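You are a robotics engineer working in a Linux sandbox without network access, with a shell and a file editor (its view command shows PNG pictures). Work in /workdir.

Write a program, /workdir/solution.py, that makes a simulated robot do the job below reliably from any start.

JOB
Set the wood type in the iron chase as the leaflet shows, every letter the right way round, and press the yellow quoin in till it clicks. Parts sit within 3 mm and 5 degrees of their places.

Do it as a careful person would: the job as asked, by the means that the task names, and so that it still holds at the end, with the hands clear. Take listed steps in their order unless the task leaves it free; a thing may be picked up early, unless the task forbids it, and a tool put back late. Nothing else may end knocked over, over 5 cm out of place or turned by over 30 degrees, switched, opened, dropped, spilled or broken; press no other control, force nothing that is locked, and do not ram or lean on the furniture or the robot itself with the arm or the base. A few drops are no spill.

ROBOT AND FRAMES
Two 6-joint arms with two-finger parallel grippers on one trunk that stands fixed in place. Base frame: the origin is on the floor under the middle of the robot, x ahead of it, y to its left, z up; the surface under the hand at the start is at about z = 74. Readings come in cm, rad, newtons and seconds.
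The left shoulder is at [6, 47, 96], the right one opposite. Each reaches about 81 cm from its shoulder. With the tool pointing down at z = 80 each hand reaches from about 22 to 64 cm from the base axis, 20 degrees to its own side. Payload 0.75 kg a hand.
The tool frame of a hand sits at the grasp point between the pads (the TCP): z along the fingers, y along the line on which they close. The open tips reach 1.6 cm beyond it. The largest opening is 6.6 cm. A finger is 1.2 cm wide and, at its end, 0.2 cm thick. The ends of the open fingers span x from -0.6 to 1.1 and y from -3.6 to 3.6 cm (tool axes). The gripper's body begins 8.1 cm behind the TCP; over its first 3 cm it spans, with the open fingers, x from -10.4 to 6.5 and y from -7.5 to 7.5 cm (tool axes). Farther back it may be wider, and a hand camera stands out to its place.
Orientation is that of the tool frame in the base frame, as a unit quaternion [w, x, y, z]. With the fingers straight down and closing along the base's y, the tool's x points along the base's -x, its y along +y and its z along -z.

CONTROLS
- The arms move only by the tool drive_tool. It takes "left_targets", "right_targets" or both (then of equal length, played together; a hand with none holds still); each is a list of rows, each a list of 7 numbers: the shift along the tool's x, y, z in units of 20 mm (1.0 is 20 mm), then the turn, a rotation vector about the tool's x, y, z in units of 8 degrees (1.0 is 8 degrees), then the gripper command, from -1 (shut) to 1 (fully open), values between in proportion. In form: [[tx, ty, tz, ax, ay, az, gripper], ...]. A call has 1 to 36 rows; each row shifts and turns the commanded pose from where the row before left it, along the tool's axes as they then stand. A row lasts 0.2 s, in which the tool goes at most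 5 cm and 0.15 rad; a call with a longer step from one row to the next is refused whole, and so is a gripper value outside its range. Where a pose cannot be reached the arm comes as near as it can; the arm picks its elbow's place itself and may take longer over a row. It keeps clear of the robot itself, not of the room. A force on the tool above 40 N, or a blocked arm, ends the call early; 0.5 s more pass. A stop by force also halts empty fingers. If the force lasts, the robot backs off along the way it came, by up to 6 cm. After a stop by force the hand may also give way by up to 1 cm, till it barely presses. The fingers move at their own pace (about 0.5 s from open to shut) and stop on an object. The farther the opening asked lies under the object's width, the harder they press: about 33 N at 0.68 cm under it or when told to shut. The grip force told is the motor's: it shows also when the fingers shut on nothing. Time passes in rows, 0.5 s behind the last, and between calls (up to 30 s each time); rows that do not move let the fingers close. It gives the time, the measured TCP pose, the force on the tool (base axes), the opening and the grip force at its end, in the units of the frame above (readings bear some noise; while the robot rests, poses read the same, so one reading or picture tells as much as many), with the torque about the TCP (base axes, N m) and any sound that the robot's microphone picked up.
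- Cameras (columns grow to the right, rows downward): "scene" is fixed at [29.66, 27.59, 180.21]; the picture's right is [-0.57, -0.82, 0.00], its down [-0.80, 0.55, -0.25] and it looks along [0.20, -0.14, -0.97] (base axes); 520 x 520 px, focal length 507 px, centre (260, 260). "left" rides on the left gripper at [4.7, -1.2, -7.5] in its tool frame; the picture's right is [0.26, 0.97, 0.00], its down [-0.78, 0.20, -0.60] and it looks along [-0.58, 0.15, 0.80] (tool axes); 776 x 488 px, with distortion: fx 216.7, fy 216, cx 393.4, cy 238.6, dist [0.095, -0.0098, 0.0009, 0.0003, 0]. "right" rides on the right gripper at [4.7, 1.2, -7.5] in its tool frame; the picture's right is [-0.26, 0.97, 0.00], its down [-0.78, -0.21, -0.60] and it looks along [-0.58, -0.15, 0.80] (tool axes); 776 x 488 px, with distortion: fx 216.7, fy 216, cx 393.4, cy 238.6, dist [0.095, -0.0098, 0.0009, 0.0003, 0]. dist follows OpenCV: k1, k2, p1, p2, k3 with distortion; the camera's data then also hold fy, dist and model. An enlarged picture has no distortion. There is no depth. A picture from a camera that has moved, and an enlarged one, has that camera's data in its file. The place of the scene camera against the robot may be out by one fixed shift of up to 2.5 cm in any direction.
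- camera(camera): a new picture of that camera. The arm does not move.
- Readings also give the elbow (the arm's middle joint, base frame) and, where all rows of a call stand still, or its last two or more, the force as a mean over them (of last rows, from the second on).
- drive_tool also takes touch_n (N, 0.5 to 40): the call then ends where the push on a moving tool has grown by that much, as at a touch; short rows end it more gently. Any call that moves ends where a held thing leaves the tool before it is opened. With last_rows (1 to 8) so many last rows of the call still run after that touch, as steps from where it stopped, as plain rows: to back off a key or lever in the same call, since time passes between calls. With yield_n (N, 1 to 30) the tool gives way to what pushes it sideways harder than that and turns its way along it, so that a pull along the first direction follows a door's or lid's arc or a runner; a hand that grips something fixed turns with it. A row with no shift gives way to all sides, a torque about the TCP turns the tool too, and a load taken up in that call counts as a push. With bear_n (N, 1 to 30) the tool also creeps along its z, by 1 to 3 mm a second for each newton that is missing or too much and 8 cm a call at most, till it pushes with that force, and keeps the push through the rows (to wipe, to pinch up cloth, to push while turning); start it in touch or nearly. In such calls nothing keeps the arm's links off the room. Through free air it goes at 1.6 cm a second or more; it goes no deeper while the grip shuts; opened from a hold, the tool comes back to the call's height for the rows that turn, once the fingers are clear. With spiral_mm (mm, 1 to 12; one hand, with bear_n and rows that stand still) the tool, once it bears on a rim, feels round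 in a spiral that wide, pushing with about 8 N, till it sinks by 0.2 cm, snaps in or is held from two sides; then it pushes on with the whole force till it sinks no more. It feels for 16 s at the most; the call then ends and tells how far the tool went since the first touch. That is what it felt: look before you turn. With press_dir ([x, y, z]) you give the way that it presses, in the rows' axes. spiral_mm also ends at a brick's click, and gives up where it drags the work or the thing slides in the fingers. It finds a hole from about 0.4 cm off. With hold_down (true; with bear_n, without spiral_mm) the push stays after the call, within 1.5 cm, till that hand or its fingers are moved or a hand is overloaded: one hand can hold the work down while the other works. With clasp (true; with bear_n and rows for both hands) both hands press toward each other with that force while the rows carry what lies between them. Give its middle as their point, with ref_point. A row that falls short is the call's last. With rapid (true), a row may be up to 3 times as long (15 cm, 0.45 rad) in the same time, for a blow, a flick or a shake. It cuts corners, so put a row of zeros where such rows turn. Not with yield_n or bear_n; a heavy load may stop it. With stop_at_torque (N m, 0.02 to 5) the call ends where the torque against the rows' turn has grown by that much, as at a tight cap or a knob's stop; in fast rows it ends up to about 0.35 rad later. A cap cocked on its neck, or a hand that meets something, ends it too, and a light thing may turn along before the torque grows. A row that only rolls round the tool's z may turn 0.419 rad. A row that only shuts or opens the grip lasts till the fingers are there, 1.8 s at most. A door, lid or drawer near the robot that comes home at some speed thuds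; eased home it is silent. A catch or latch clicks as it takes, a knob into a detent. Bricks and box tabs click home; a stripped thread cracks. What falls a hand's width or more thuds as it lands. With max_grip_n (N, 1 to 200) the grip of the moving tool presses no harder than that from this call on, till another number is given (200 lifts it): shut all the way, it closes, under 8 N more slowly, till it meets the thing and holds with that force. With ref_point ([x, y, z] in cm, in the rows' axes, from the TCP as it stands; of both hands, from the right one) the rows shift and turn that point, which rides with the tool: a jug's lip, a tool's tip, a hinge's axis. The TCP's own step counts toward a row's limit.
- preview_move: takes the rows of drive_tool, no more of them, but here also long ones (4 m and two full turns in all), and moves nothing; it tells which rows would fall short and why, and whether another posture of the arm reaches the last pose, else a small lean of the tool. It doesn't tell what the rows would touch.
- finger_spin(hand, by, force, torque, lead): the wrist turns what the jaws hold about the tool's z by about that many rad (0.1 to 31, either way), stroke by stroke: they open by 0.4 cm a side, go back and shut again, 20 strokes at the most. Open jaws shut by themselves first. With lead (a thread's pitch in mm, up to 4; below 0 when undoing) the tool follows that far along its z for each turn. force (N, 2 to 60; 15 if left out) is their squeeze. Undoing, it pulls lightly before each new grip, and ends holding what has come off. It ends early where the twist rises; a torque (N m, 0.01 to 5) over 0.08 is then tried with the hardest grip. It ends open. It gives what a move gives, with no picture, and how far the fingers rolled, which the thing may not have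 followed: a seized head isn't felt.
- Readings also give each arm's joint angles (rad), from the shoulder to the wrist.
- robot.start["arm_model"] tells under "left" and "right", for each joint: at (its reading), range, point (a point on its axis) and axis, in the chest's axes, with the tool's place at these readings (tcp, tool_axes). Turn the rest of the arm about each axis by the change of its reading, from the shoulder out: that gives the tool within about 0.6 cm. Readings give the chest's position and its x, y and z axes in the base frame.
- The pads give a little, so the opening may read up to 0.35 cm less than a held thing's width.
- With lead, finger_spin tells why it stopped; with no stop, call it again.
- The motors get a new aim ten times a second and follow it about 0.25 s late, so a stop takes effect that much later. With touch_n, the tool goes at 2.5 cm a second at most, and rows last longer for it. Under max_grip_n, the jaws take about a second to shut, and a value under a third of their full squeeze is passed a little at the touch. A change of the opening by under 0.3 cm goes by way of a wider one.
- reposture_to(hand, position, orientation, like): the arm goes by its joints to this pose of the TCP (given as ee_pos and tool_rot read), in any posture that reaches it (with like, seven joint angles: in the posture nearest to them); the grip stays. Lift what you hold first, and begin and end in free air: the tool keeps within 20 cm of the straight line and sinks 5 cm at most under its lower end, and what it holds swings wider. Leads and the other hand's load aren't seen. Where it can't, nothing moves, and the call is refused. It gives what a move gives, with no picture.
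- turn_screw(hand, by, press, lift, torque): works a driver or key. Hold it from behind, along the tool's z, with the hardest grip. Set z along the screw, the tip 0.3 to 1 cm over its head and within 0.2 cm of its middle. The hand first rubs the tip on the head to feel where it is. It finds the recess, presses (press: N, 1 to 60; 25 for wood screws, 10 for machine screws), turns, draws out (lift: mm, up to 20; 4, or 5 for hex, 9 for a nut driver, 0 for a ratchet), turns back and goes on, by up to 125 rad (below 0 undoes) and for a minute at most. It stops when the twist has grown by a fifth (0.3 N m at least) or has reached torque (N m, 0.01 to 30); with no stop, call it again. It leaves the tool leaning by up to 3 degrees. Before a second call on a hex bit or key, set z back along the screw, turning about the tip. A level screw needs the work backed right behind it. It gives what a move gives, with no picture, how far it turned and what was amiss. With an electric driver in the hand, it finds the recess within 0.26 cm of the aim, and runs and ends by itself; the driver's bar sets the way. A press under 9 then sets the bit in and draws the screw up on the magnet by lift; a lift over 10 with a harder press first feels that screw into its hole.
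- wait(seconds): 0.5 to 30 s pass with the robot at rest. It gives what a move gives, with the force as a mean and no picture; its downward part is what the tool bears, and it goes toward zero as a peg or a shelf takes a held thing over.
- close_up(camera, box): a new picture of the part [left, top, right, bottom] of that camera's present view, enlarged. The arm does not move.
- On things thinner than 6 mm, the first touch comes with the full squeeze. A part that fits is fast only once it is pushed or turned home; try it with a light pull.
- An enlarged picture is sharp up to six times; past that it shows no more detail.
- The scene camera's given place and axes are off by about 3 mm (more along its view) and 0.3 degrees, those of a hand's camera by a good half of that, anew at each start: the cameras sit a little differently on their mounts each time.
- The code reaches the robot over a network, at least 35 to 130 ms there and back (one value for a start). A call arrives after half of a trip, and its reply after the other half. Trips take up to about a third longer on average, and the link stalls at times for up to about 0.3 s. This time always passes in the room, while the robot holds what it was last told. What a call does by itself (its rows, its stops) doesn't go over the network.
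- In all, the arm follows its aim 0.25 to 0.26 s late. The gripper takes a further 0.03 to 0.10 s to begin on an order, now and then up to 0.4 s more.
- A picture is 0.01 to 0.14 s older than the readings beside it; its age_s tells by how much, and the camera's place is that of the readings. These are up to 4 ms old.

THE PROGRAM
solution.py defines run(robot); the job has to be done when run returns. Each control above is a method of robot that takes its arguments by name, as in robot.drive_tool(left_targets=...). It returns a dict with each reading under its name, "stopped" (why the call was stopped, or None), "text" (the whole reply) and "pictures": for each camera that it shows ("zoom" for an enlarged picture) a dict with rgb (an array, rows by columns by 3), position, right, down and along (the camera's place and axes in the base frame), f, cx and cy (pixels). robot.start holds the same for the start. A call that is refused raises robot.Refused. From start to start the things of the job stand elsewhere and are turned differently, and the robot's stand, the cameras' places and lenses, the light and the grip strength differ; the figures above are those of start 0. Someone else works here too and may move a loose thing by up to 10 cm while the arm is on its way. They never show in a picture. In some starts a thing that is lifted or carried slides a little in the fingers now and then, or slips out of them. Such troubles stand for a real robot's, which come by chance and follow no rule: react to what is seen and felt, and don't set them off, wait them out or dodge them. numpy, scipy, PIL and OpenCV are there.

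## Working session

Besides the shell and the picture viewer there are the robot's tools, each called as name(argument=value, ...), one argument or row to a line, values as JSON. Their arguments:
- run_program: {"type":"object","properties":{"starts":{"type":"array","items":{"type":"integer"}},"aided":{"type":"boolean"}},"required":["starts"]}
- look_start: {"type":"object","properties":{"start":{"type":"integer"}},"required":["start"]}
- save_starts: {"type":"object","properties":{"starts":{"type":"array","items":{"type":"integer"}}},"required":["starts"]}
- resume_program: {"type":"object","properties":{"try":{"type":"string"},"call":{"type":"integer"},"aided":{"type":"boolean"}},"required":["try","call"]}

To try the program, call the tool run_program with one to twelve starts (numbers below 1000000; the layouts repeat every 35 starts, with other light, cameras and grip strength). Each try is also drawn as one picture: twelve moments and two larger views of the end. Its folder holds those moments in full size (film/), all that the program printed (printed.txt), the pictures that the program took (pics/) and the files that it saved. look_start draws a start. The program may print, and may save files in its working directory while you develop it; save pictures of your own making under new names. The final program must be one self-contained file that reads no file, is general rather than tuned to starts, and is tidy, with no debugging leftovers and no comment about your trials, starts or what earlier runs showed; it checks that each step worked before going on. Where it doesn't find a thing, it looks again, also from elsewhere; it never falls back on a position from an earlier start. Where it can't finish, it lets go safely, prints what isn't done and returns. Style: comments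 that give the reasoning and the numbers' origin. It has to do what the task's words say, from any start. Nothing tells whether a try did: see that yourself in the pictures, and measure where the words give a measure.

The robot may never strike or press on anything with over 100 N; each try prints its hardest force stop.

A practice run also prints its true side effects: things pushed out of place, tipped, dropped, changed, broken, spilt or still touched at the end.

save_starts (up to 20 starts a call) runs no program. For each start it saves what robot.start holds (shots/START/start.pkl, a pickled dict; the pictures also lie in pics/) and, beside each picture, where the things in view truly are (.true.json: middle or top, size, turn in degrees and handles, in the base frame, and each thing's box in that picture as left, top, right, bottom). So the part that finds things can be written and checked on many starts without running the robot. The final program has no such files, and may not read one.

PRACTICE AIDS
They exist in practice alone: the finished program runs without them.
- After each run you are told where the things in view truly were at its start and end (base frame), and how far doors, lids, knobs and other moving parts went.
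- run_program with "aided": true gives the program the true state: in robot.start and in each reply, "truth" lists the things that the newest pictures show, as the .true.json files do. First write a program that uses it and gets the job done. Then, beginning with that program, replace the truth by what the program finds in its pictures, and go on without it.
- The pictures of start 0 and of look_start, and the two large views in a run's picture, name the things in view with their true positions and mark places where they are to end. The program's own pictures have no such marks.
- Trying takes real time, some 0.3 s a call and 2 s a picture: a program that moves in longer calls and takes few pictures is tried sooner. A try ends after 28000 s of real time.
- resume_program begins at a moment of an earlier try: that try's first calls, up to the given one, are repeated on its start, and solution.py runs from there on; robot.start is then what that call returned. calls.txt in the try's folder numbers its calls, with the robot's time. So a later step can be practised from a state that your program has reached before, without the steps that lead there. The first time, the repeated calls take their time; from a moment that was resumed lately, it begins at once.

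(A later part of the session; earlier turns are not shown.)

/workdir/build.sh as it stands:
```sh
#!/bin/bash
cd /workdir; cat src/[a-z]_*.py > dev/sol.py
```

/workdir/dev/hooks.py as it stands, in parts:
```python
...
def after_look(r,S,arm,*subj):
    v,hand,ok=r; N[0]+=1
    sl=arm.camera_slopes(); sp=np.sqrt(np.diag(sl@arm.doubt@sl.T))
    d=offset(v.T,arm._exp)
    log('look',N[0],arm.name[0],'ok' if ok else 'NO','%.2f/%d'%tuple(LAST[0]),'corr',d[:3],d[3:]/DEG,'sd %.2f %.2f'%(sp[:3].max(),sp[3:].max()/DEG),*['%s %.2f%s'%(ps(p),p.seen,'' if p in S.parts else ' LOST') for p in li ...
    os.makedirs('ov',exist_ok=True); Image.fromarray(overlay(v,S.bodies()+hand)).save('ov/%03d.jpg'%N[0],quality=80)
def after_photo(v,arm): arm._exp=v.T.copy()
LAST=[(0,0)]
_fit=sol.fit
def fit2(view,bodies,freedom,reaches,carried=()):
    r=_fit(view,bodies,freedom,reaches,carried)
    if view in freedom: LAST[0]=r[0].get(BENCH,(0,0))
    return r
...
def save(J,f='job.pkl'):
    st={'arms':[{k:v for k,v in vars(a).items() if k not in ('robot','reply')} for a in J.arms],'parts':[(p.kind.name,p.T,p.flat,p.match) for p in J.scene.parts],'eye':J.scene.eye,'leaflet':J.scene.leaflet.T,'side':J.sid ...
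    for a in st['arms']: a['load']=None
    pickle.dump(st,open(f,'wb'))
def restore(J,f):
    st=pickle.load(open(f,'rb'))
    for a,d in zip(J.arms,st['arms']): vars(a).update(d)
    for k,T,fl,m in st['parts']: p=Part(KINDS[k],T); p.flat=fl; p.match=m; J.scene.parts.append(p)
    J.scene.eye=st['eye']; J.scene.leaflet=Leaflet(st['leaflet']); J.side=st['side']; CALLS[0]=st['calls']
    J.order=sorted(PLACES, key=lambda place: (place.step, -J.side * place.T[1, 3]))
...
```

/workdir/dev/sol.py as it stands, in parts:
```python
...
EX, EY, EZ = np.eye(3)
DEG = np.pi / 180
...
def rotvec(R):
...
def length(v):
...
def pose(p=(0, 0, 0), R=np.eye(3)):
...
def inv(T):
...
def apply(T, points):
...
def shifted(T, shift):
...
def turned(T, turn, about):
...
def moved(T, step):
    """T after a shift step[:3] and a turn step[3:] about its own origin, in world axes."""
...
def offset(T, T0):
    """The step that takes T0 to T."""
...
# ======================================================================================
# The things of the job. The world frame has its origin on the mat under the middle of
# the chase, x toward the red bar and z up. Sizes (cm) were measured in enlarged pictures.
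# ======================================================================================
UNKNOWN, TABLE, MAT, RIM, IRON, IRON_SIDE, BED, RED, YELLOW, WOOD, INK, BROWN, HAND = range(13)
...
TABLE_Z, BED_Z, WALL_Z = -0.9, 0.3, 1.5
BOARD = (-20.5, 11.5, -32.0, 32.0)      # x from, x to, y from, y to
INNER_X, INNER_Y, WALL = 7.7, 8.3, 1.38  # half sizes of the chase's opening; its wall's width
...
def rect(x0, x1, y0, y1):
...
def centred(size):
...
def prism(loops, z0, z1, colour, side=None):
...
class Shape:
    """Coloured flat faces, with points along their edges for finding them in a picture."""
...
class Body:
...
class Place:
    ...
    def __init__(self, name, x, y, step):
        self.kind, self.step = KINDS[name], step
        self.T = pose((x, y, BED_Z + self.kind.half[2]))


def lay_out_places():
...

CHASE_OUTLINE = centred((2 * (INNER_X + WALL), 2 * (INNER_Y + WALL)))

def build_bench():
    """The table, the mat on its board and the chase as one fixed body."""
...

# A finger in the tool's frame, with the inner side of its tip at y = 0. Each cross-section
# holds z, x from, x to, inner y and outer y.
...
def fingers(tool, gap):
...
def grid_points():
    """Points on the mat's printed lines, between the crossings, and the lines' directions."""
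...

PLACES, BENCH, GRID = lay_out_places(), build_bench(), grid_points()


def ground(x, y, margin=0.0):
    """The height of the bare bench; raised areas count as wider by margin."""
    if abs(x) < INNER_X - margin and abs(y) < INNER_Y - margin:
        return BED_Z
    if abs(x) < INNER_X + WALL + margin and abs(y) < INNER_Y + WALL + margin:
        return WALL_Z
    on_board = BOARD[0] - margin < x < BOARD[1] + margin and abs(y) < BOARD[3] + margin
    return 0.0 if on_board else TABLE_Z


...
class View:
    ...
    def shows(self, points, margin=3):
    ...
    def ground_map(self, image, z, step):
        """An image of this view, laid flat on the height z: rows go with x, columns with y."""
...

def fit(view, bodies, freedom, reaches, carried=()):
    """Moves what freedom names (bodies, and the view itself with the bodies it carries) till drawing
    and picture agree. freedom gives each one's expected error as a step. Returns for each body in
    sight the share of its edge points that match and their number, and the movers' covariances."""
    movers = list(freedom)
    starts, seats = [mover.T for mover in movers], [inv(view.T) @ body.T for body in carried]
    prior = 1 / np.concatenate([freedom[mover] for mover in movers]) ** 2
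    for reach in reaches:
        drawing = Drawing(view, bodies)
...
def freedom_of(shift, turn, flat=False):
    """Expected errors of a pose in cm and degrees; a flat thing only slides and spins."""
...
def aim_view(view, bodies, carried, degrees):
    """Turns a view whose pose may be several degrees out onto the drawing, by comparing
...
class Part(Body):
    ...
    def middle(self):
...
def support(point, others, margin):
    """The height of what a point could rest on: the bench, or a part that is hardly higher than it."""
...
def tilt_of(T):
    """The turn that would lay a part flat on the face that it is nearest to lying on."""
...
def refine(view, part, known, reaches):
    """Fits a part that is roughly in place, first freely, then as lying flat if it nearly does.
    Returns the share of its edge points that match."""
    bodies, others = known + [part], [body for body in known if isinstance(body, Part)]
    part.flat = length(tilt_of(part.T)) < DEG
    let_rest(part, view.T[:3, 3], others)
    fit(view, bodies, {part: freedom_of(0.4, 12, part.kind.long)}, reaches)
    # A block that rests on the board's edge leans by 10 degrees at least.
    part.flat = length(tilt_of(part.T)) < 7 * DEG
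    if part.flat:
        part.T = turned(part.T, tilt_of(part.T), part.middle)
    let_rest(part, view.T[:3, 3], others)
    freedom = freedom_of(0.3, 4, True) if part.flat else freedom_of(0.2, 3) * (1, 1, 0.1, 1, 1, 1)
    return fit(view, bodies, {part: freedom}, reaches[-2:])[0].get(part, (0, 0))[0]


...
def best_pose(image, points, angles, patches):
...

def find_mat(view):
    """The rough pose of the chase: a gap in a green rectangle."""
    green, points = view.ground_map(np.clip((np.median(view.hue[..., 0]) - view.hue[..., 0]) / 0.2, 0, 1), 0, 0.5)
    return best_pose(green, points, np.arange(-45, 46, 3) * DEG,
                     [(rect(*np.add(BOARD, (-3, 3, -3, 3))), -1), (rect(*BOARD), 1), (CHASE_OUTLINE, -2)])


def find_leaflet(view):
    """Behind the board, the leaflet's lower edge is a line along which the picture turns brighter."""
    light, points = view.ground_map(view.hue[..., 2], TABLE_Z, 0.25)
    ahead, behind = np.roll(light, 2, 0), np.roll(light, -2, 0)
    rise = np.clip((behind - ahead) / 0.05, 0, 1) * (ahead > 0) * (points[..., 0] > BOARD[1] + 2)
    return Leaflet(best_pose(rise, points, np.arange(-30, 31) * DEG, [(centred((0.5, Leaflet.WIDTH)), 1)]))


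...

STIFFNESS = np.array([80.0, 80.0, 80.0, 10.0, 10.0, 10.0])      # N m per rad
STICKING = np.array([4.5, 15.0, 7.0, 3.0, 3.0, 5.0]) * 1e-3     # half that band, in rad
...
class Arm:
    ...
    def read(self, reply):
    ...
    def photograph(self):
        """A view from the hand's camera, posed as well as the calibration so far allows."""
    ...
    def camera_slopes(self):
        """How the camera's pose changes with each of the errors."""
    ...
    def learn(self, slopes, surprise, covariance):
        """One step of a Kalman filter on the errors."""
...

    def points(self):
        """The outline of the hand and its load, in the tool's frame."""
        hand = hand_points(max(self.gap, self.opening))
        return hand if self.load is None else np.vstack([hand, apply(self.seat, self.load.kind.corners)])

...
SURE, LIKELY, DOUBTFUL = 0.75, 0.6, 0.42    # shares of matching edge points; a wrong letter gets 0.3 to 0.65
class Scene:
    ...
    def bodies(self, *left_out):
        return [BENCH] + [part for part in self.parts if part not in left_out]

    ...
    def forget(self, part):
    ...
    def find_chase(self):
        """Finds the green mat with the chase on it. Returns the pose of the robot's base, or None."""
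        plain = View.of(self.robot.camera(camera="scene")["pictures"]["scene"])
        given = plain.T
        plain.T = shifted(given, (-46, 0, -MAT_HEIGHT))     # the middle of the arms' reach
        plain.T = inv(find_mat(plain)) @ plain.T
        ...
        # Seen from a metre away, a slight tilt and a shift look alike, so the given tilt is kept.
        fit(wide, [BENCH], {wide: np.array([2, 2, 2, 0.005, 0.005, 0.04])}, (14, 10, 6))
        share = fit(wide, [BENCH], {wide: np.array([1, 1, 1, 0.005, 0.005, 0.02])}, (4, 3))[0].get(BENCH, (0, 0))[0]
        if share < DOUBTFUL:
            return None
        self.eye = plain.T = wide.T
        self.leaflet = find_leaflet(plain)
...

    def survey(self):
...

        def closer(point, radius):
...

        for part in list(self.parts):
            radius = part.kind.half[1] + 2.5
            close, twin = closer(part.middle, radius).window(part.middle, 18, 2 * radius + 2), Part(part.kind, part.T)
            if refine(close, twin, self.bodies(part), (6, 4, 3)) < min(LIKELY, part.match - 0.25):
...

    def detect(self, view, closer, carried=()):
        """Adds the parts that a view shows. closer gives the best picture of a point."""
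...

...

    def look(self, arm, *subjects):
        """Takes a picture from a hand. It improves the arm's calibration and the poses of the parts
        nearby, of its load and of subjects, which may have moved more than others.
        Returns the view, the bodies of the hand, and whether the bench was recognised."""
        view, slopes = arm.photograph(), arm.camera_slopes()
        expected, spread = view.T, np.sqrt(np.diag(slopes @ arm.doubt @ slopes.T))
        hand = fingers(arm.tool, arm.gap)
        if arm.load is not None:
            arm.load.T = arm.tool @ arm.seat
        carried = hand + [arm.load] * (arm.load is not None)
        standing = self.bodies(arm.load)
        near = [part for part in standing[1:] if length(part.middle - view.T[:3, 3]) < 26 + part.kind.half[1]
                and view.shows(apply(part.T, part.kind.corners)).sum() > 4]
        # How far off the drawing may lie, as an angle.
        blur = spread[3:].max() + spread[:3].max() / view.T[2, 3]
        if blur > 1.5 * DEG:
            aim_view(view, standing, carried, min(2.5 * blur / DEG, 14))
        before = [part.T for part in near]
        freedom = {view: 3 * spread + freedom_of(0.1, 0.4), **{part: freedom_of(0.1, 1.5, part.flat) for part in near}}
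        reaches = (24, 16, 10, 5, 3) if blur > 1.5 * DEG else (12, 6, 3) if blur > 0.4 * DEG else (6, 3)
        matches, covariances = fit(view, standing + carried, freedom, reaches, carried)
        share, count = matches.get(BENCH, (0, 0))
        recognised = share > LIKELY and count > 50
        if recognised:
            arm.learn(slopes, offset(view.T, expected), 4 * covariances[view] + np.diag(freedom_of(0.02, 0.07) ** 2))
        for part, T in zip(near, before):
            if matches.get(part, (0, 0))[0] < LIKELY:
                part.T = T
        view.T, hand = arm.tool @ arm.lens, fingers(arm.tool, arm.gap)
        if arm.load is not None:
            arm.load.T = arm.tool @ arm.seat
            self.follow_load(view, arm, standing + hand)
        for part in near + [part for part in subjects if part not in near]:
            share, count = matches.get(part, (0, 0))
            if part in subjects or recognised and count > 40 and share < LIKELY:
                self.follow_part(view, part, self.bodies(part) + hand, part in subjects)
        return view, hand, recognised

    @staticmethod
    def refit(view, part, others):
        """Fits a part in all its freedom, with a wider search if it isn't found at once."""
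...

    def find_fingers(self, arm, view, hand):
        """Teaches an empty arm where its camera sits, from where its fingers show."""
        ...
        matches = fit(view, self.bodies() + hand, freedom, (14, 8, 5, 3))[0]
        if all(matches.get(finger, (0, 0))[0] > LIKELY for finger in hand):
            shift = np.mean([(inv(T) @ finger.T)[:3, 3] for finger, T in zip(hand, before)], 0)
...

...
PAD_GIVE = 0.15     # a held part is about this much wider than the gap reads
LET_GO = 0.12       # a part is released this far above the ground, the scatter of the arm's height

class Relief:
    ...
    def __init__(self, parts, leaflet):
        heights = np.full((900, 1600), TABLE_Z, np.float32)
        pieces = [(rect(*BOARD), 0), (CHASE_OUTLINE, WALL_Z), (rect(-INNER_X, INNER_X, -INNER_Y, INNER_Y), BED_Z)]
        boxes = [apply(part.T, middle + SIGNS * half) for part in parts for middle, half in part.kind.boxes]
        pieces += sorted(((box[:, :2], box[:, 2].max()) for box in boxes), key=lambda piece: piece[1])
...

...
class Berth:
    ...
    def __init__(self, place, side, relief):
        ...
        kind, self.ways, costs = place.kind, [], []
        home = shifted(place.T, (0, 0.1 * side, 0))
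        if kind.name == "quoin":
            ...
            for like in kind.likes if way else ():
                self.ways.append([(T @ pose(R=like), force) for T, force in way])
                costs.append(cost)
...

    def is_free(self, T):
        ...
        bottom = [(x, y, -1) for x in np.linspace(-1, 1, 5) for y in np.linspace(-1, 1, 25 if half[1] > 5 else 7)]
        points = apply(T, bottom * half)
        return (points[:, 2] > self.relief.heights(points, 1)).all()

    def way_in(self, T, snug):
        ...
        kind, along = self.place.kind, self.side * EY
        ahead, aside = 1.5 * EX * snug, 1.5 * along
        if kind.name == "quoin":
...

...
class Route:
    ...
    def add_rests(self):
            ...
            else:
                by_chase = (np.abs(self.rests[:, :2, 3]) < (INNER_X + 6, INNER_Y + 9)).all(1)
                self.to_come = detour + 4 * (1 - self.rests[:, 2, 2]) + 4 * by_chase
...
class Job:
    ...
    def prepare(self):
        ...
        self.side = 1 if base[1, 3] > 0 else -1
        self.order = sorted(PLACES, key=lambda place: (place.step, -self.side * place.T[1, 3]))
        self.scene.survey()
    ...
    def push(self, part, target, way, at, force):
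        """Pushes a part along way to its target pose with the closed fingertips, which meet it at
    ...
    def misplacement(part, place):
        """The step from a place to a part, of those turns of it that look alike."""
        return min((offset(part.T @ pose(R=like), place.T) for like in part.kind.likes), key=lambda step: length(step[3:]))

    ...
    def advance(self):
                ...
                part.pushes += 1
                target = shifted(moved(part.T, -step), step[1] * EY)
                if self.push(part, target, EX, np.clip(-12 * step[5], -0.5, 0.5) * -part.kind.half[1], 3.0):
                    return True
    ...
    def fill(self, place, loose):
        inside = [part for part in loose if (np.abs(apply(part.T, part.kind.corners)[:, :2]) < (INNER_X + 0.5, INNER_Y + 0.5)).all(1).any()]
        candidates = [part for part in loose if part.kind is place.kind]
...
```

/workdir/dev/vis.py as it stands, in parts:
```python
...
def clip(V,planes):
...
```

```bash
cd /workdir && cat > dev/ed.py <<'E'
def sub(f,a,b):
    import glob
    f=glob.glob('/workdir/src/%s_*.py'%f)[0] if len(f)==1 else f
    s=open(f).read(); assert s.count(a)==1,(f,a,s.count(a)); open(f,'w').write(s.replace(a,b))
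def cut(f,a,b,new):
    """replaces from the start of a up to (not including) b"""
    import glob
    f=glob.glob('/workdir/src/%s_*.py'%f)[0] if len(f)==1 else f
    s=open(f).read(); assert s.count(a)==1,(f,a,s.count(a)); i=s.index(a); j=s.index(b,i+1) if b else len(s); open(f,'w').write(s[:i]+new+s[j:])
E
cd dev && python - <<'E'
from ed import *
sub('b',"""# The things of the job. The world frame has its origin on the mat under the middle of
# the chase, x toward the red bar and z up. Sizes (cm) were measured in enlarged pictures.""","""# The things of the job. The world frame has its origin on the mat where the middle of the
# chase lies at first, x toward the red bar and z up. Sizes (cm) were measured in pictures.""")
sub('b',"""        self.T = pose((x, y, BED_Z + self.kind.half[2]))
""","""        self.in_chase = pose((x, y, BED_Z + self.kind.half[2]))

    @property
    def T(self):
        return CHASE.T @ self.in_chase
""")
cut('b',"CHASE_OUTLINE = centred(","# A finger in the tool's frame",'''OPENING, CHASE_OUTLINE = centred((2 * INNER_X, 2 * INNER_Y)), centred((2 * (INNER_X + WALL), 2 * (INNER_Y + WALL)))

# The table and the mat on its board stay where they are. The chase lies loose on the mat.
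BENCH = Body(Shape(level([rect(-60, 60, -90, 90)], TABLE_Z, TABLE)
                   + prism([rect(*BOARD)], TABLE_Z, -0.02, RIM)
                   + level([rect(*np.add(BOARD, (0.38, -0.38, 0.36, -0.36)))], 0, MAT), spacing=0.4), pose())
CHASE = Body(Shape(prism([CHASE_OUTLINE, OPENING[::-1]], 0, WALL_Z - 0.03, IRON, IRON_SIDE)
                   + level([OPENING], BED_Z, BED)
                   + level([rect(8.0, 8.8, -5.0, 5.0)], WALL_Z - 0.02, RED)
                   + level([rect(-7.44, -6.26, -7.87, 7.87)], BED_Z + 0.02, YELLOW), spacing=0.3), pose())

''')
sub('b',"PLACES, BENCH, GRID = lay_out_places(), build_bench(), grid_points()","PLACES, GRID = lay_out_places(), grid_points()")
cut('b',"def ground(x, y, margin=0.0):",None,'''def beyond_opening(points):
    """How far points lie outside the chase's opening, seen from above."""
    local = (np.asarray(points)[..., :2] - CHASE.T[:2, 3]) @ CHASE.T[:2, :2]
    return (np.abs(local) - (INNER_X, INNER_Y)).max(-1)


def ground(x, y, margin=0.0):
    """The height of the bare bench and chase; raised areas count as wider by margin."""
    beyond = beyond_opening((x, y))
    if beyond < WALL + margin:
        return BED_Z if beyond < -margin else WALL_Z
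    on_board = BOARD[0] - margin < x < BOARD[1] + margin and abs(y) < BOARD[3] + margin
    return 0.0 if on_board else TABLE_Z

''')
sub('f',"STIFFNESS = np.array([80.0, 80.0, 80.0, 10.0, 10.0, 10.0])      # N m per rad","STIFFNESS = np.array([80.0, 80.0, 80.0, 35.0, 20.0, 20.0])      # N m per rad")
# scene
sub('g',"        return [BENCH] + [part for part in self.parts if part not in left_out]","        return [body for body in (BENCH, CHASE, *self.parts) if body not in left_out]")
sub('g',"""        fit(wide, [BENCH], {wide: np.array([2, 2, 2, 0.005, 0.005, 0.04])}, (14, 10, 6))
        share = fit(wide, [BENCH], {wide: np.array([1, 1, 1, 0.005, 0.005, 0.02])}, (4, 3))[0].get(BENCH, (0, 0))[0]
        if share < DOUBTFUL:
""","""        for reaches, expected in (((14, 10, 6), 2), ((4, 3), 1)):
            freedom = {wide: np.array([expected] * 3 + [0.005, 0.005, 0.02 * expected]), CHASE: freedom_of(0.03, 0.1, True)}
            matches = fit(wide, [BENCH, CHASE], freedom, reaches)[0]
        if matches.get(BENCH, UNSEEN)[0] < DOUBTFUL:
""")
sub('g',"""        for part in list(self.parts):
            radius = part.kind.half[1] + 2.5
""","""        self.check_chase(plain, closer)
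        for part in list(self.parts):
            radius = part.kind.half[1] + 2.5
""")
sub('g',"""    def detect(self, view, closer, carried=()):""","""    def check_chase(self, plain, closer):
        \"\"\"Makes sure that the chase is where it was, or seeks it anew on the mat.\"\"\"
        before = CHASE.T
        for _ in range(2):
            if self.follow_chase(closer(CHASE.T[:3, 3], 12), [])[0] > LIKELY:
                return
            self.move_chase(find_gap(plain))
        self.move_chase(before)

    def move_chase(self, T):
        \"\"\"What lies in the chase goes along with it.\"\"\"
        for part in self.parts:
            if beyond_opening(part.middle) < 0:
                part.T = T @ inv(CHASE.T) @ part.T
        CHASE.T = T

    def follow_chase(self, view, hand):
        before = CHASE.T
        found = self.refit(view, CHASE, self.bodies(CHASE) + hand, True)
        T, CHASE.T = CHASE.T, before
        self.move_chase(T)
        return found

    def detect(self, view, closer, carried=()):""")
cut('g',"    def look(self, arm, *subjects):","    def find_fingers(",'''    def look(self, arm, *subjects):
        """Takes a picture from a hand. It improves the arm's calibration and the poses of the chase, of the
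        parts nearby, of the load and of subjects, which may have moved more than others.
        Returns the view, the bodies of the hand, and whether the bench was recognised."""
        view, slopes = arm.photograph(), arm.camera_slopes()
        expected, spread = view.T, np.sqrt(np.diag(slopes @ arm.doubt @ slopes.T))
        carried = arm.bodies()
        # How far off the drawing may lie, as an angle.
        blur = spread[3:].max() + spread[:3].max() / view.T[2, 3]
        if blur > 1.5 * DEG:
            aim_view(view, self.bodies(arm.load), carried, min(2.5 * blur / DEG, 14))
        elif blur < 0.6 * DEG:
            share, count = self.follow_chase(view, [body for body in carried if body is not arm.load])
            self.stale |= count > 150 and share < 0.3
            carried = arm.bodies()
        near = [part for part in self.parts if part is not arm.load
                and length(part.middle - view.T[:3, 3]) < 26 + part.kind.half[1]
                and view.shows(apply(part.T, part.kind.corners)).sum() > 4]
        before = {body: body.T for body in (CHASE, *near)}
        freedom = {view: 3 * spread + freedom_of(0.1, 0.4), CHASE: freedom_of(0.03, 0.1, True),
                   **{part: freedom_of(0.1, 1.5, part.flat) for part in near}}
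        reaches = (24, 16, 10, 5, 3) if blur > 1.5 * DEG else (12, 6, 3) if blur > 0.4 * DEG else (6, 3)
        matches, covariances = fit(view, self.bodies(arm.load) + carried, freedom, reaches, carried)
        shares, counts = np.transpose([matches.get(body, UNSEEN) for body in (BENCH, CHASE)])
        recognised = counts.sum() > 50 and shares @ counts > LIKELY * counts.sum()
        if recognised:
            arm.learn(slopes, offset(view.T, expected), 4 * covariances[view] + np.diag(freedom_of(0.02, 0.07) ** 2))
        for body, T in before.items():
            if not recognised or matches.get(body, UNSEEN)[0] < LIKELY:
                body.T = T
        view.T, hand = arm.tool @ arm.lens, arm.bodies()[:2]
        if arm.load is not None:
            self.follow_load(view, arm, self.bodies(arm.load) + hand)
        for part in near + [part for part in subjects if part not in near]:
            share, count = matches.get(part, UNSEEN)
            if part in subjects or recognised and count > 40 and share < LIKELY:
                self.follow_part(view, part, self.bodies(part) + hand, part in subjects)
        return view, hand, recognised

    @staticmethod
    def refit(view, body, others, flat=False):
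        """Fits a body, with a wider search if it isn't found at once. Returns its match."""
        start, best = body.T, (-1, 0, body.T)
        for reaches, freedom in (((8, 5, 3), (0.2, 4)), ((30, 20, 12, 6, 3), (0.5, 12))):
            body.T = start
            freedom = freedom_of(freedom[0] / 2, freedom[1] / 8, True) if flat else freedom_of(*freedom)
            found = fit(view, others + [body], {body: freedom}, reaches)[0].get(body, UNSEEN)
            best = max(best, (*found, body.T), key=lambda result: result[0])
            if best[0] > SURE or not found[1]:
                break
        body.T = best[2] if best[0] > (LIKELY if flat else DOUBTFUL) else start
        return best[:2]

    def follow_load(self, view, arm, others):
        arm.load.seen = self.refit(view, arm.load, others)[0]
        arm.seat = inv(arm.tool) @ arm.load.T

    def follow_part(self, view, part, others, needed):
        """Fits a part that lies somewhere, and forgets it if it should show but doesn't."""
        part.seen, count = self.refit(view, part, others)
        if part.seen > DOUBTFUL:
            self.try_flat(view, part, others)
        elif needed or count > 60 and part.seen < 0.3:
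            self.forget(part)

    @staticmethod
    def try_flat(view, part, others):
        """One picture hardly tells the tilt of a block or the distance of a bar, so a part is taken to lie
        flat if it nearly seems to and matches as well that way."""
        free, tilt = part.T, tilt_of(part.T)
        level = turned(free, tilt, part.middle)
        bottom = apply(level, part.kind.corners)[:, 2].min()
        hover = bottom - support(np.r_[part.middle[:2], bottom], [b for b in others if isinstance(b, Part)], -0.3)
        steepest, highest = (2.5 * DEG, 0.55) if part.kind.long else (9 * DEG, 0.3)
        part.flat = length(tilt) < steepest and abs(hover) < highest
        if part.flat:
            ray = part.middle - view.T[:3, 3]
            part.T = shifted(level, -ray * hover / ray[2])
            share = fit(view, others + [part], {part: freedom_of(0.2, 3, True)}, (5, 3))[0].get(part, UNSEEN)[0]
            if share < part.seen - 0.1:
                part.T, part.flat = free, False

''')
sub('g',"matches.get(finger, (0, 0))","matches.get(finger, UNSEEN)")
sub('c',"def fit(view, bodies, freedom, reaches, carried=()):","UNSEEN = (0.0, 0)\n\n\ndef fit(view, bodies, freedom, reaches, carried=()):")
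sub('d',"[0].get(part, (0, 0))[0]","[0].get(part, UNSEEN)[0]")
cut('d',"def find_mat(view):","def find_leaflet",'''def green_map(view):
    return view.ground_map(np.clip((np.median(view.hue[..., 0]) - view.hue[..., 0]) / 0.2, 0, 1), 0, 0.5)


def find_mat(view):
    """The rough pose of the world: a green rectangle with a gap in it."""
    return best_pose(*green_map(view), np.arange(-45, 46, 3) * DEG,
                     [(rect(*np.add(BOARD, (-3, 3, -3, 3))), -1), (rect(*BOARD), 1), (CHASE_OUTLINE, -2)])


def find_gap(view):
    """The rough pose of the chase on the mat."""
    green, points = green_map(view)
    on_mat = (points[..., 0] > BOARD[0]) & (points[..., 0] < BOARD[1]) & (np.abs(points[..., 1]) < BOARD[3])
    return best_pose((green - 0.5) * on_mat, points, np.arange(-44, 45, 2) * DEG,
                     [(1.2 * np.array(CHASE_OUTLINE), 1), (CHASE_OUTLINE, -1)])


''')
sub('f',"""    def points(self):""","""    def bodies(self):
        \"\"\"The two fingers and the load, if any, where they are now.\"\"\"
        if self.load is None:
            return fingers(self.tool, self.gap)
        self.load.T = self.tool @ self.seat
        return fingers(self.tool, self.gap) + [self.load]

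    def points(self):""")
# planner
sub('h',"""        pieces = [(rect(*BOARD), 0), (CHASE_OUTLINE, WALL_Z), (rect(-INNER_X, INNER_X, -INNER_Y, INNER_Y), BED_Z)]
""","""        pieces = [(rect(*BOARD), 0)] + [(outline @ CHASE.T[:2, :2].T + CHASE.T[:2, 3], top)
                                        for outline, top in ((CHASE_OUTLINE, WALL_Z), (OPENING, BED_Z))]
""")
sub('h',"home = shifted(place.T, (0, 0.1 * side, 0))","home = shifted(place.in_chase, (0, 0.1 * side, 0))")
sub('h',"self.ways.append([(T @ pose(R=like), force) for T, force in way])","self.ways.append([(CHASE.T @ T @ pose(R=like), CHASE.T[:3, :3] @ force) for T, force in way])")
sub('h',"points = apply(T, bottom * half)","points = apply(CHASE.T @ T, bottom * half)")
sub('h',"ahead, aside = 1.5 * EX * snug, 1.5 * along","ahead, aside = NUDGE * EX * snug, NUDGE * along")
sub('h',"LET_GO = 0.12 ","NUDGE = 1.0         # N with which a part is laid against another; the chase slides from about 3 N on\nLET_GO = 0.12 ")
sub('h',"by_chase = (np.abs(self.rests[:, :2, 3]) < (INNER_X + 6, INNER_Y + 9)).all(1)","by_chase = beyond_opening(self.rests[:, :3, 3]) < 8")
# job
sub('i',"-self.side * place.T[1, 3]","-self.side * place.in_chase[1, 3]")
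sub('i',"""        return min((offset(part.T @ pose(R=like), place.T) for like in part.kind.likes), key=lambda step: length(step[3:]))""","""        steps = [offset(inv(CHASE.T) @ part.T @ pose(R=like), place.in_chase) for like in part.kind.likes]
        return min(steps, key=lambda step: length(step[3:]))""")
sub('i',"""                target = shifted(moved(part.T, -step), step[1] * EY)
                if self.push(part, target, EX, np.clip(-12 * step[5], -0.5, 0.5) * -part.kind.half[1], 3.0):""","""                target = CHASE.T @ shifted(moved(inv(CHASE.T) @ part.T, -step), step[1] * EY)
                if self.push(part, target, CHASE.T[:3, 0], np.clip(12 * step[5], -0.5, 0.5) * part.kind.half[1], 1.7):""")
sub('i',"(np.abs(apply(part.T, part.kind.corners)[:, :2]) < (INNER_X + 0.5, INNER_Y + 0.5)).all(1).any()]","beyond_opening(apply(part.T, part.kind.corners)).min() < 0.5]")
sub('hooks.py',"'%.2f/%d'%tuple(LAST[0]),","'%.2f/%d %.2f/%d'%tuple(LAST[0]),'ch',np.r_[CHASE.T[:2,3],rotvec(CHASE.T[:3,:3])[2]/DEG],")
sub('hooks.py',"LAST[0]=r[0].get(BENCH,(0,0))","LAST[0]=(*r[0].get(BENCH,(0,0)),*r[0].get(CHASE,(0,0)))")
sub('hooks.py',"LAST=[(0,0)]","LAST=[(0,0,0,0)]")
sub('hooks.py',"'corr',d[:3],d[3:]/DEG,'sd %.2f %.2f'%(sp[:3].max(),sp[3:].max()/DEG)","'corr %.2f %.2f'%(length(d[:3]),length(d[3:])/DEG)")
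sub('hooks.py',"'side':J.side,","'side':J.side,'chase':CHASE.T,")
sub('hooks.py',"J.side=st['side'];","J.side=st['side']; CHASE.T=st.get('chase',pose());")
E
cd .. && ./build.sh && echo x2 > dev/which; echo '{"from":"015_start14/st/69.pkl","n":40}' > dev/cfg.json; python -c "
import sys; sys.path.insert(0,'dev'); import hooks"
```

```text
(no output)
```

resume_program(
  try="015_start14",
  call=69,
)

```text
start 14: the program ran to its end; ended at 1350 s after 683 calls; force stops 0; side effects: none; picture: runs/022_start14/film.png
truly, at the start (base frame, cm): letter m block middle [42.7, -23.7, 76.1], turned -93.0 degrees; letter e block middle [28.2, -29.3, 76.1], turned 152.0 degrees; letter r block middle [39.9, 23.7, 76.1], turned -111.0 degrees; letter r block middle [32.9, -15.4, 76.1], turned -138.0 degrees; letter y block middle [51.2, 28.6, 76.1], turned -109.0 degrees; spacing strip middle [28.6, 26.8, 75.5], turned -98.0 degrees; star ornament middle [56.4, -20.6, 75.6], turned -59.0 degrees; letter a block middle [52.5, -27.9, 76.1], turned -26.0 degrees; letter n block middle [55.7, -13.2, 75.7], turned 34.0 degrees; letter d block middle [56.7, -6.7, 75.2], turned -144.0 degrees; star ornament middle [56.2, 17.2, 75.6], turned -166.0 degrees; spacing strip middle [26.7, -17.6, 75.5], turned -83.0 degrees; letter b block middle [30.4, 14.3, 76.1], turned 15.0 degrees; letter r block middle [34.9, -33.7, 75.6], turned 148.0 degrees; letter i block middle [57.1, -0.3, 75.2], turned -67.0 degrees; letter g block middle [49.8, 38.5, 75.2], turned 2.0 degrees
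truly, at the end (base frame, cm): letter m block middle [49.3, -5.8, 76.4], turned -90.0 degrees; letter e block middle [49.3, -2.2, 76.4], turned -90.0 degrees; letter r block middle [49.2, 3.7, 76.4], turned -90.0 degrees; letter r block middle [49.3, 0.7, 76.4], turned -90.0 degrees; letter y block middle [49.2, 6.9, 76.4], turned -90.0 degrees; spacing strip middle [41.6, 0.2, 75.8], turned -90.0 degrees; star ornament middle [44.1, 6.8, 76.4], turned 0.0 degrees; letter a block middle [44.2, -2.8, 76.4], turned -90.0 degrees; letter n block middle [44.2, 0.6, 76.4], turned 90.0 degrees; letter d block middle [44.1, 3.6, 76.4], turned -90.0 degrees; star ornament middle [44.2, -6.3, 76.4], turned 90.0 degrees; spacing strip middle [46.7, 0.3, 75.8], turned -90.0 degrees; letter b block middle [39.0, -6.6, 76.4], turned -90.0 degrees; letter r block middle [38.9, -3.6, 76.4], turned -90.0 degrees; letter i block middle [39.0, -0.8, 76.4], turned -90.0 degrees; letter g block middle [40.6, 16.9, 76.1], turned -90.0 degrees
[]
```

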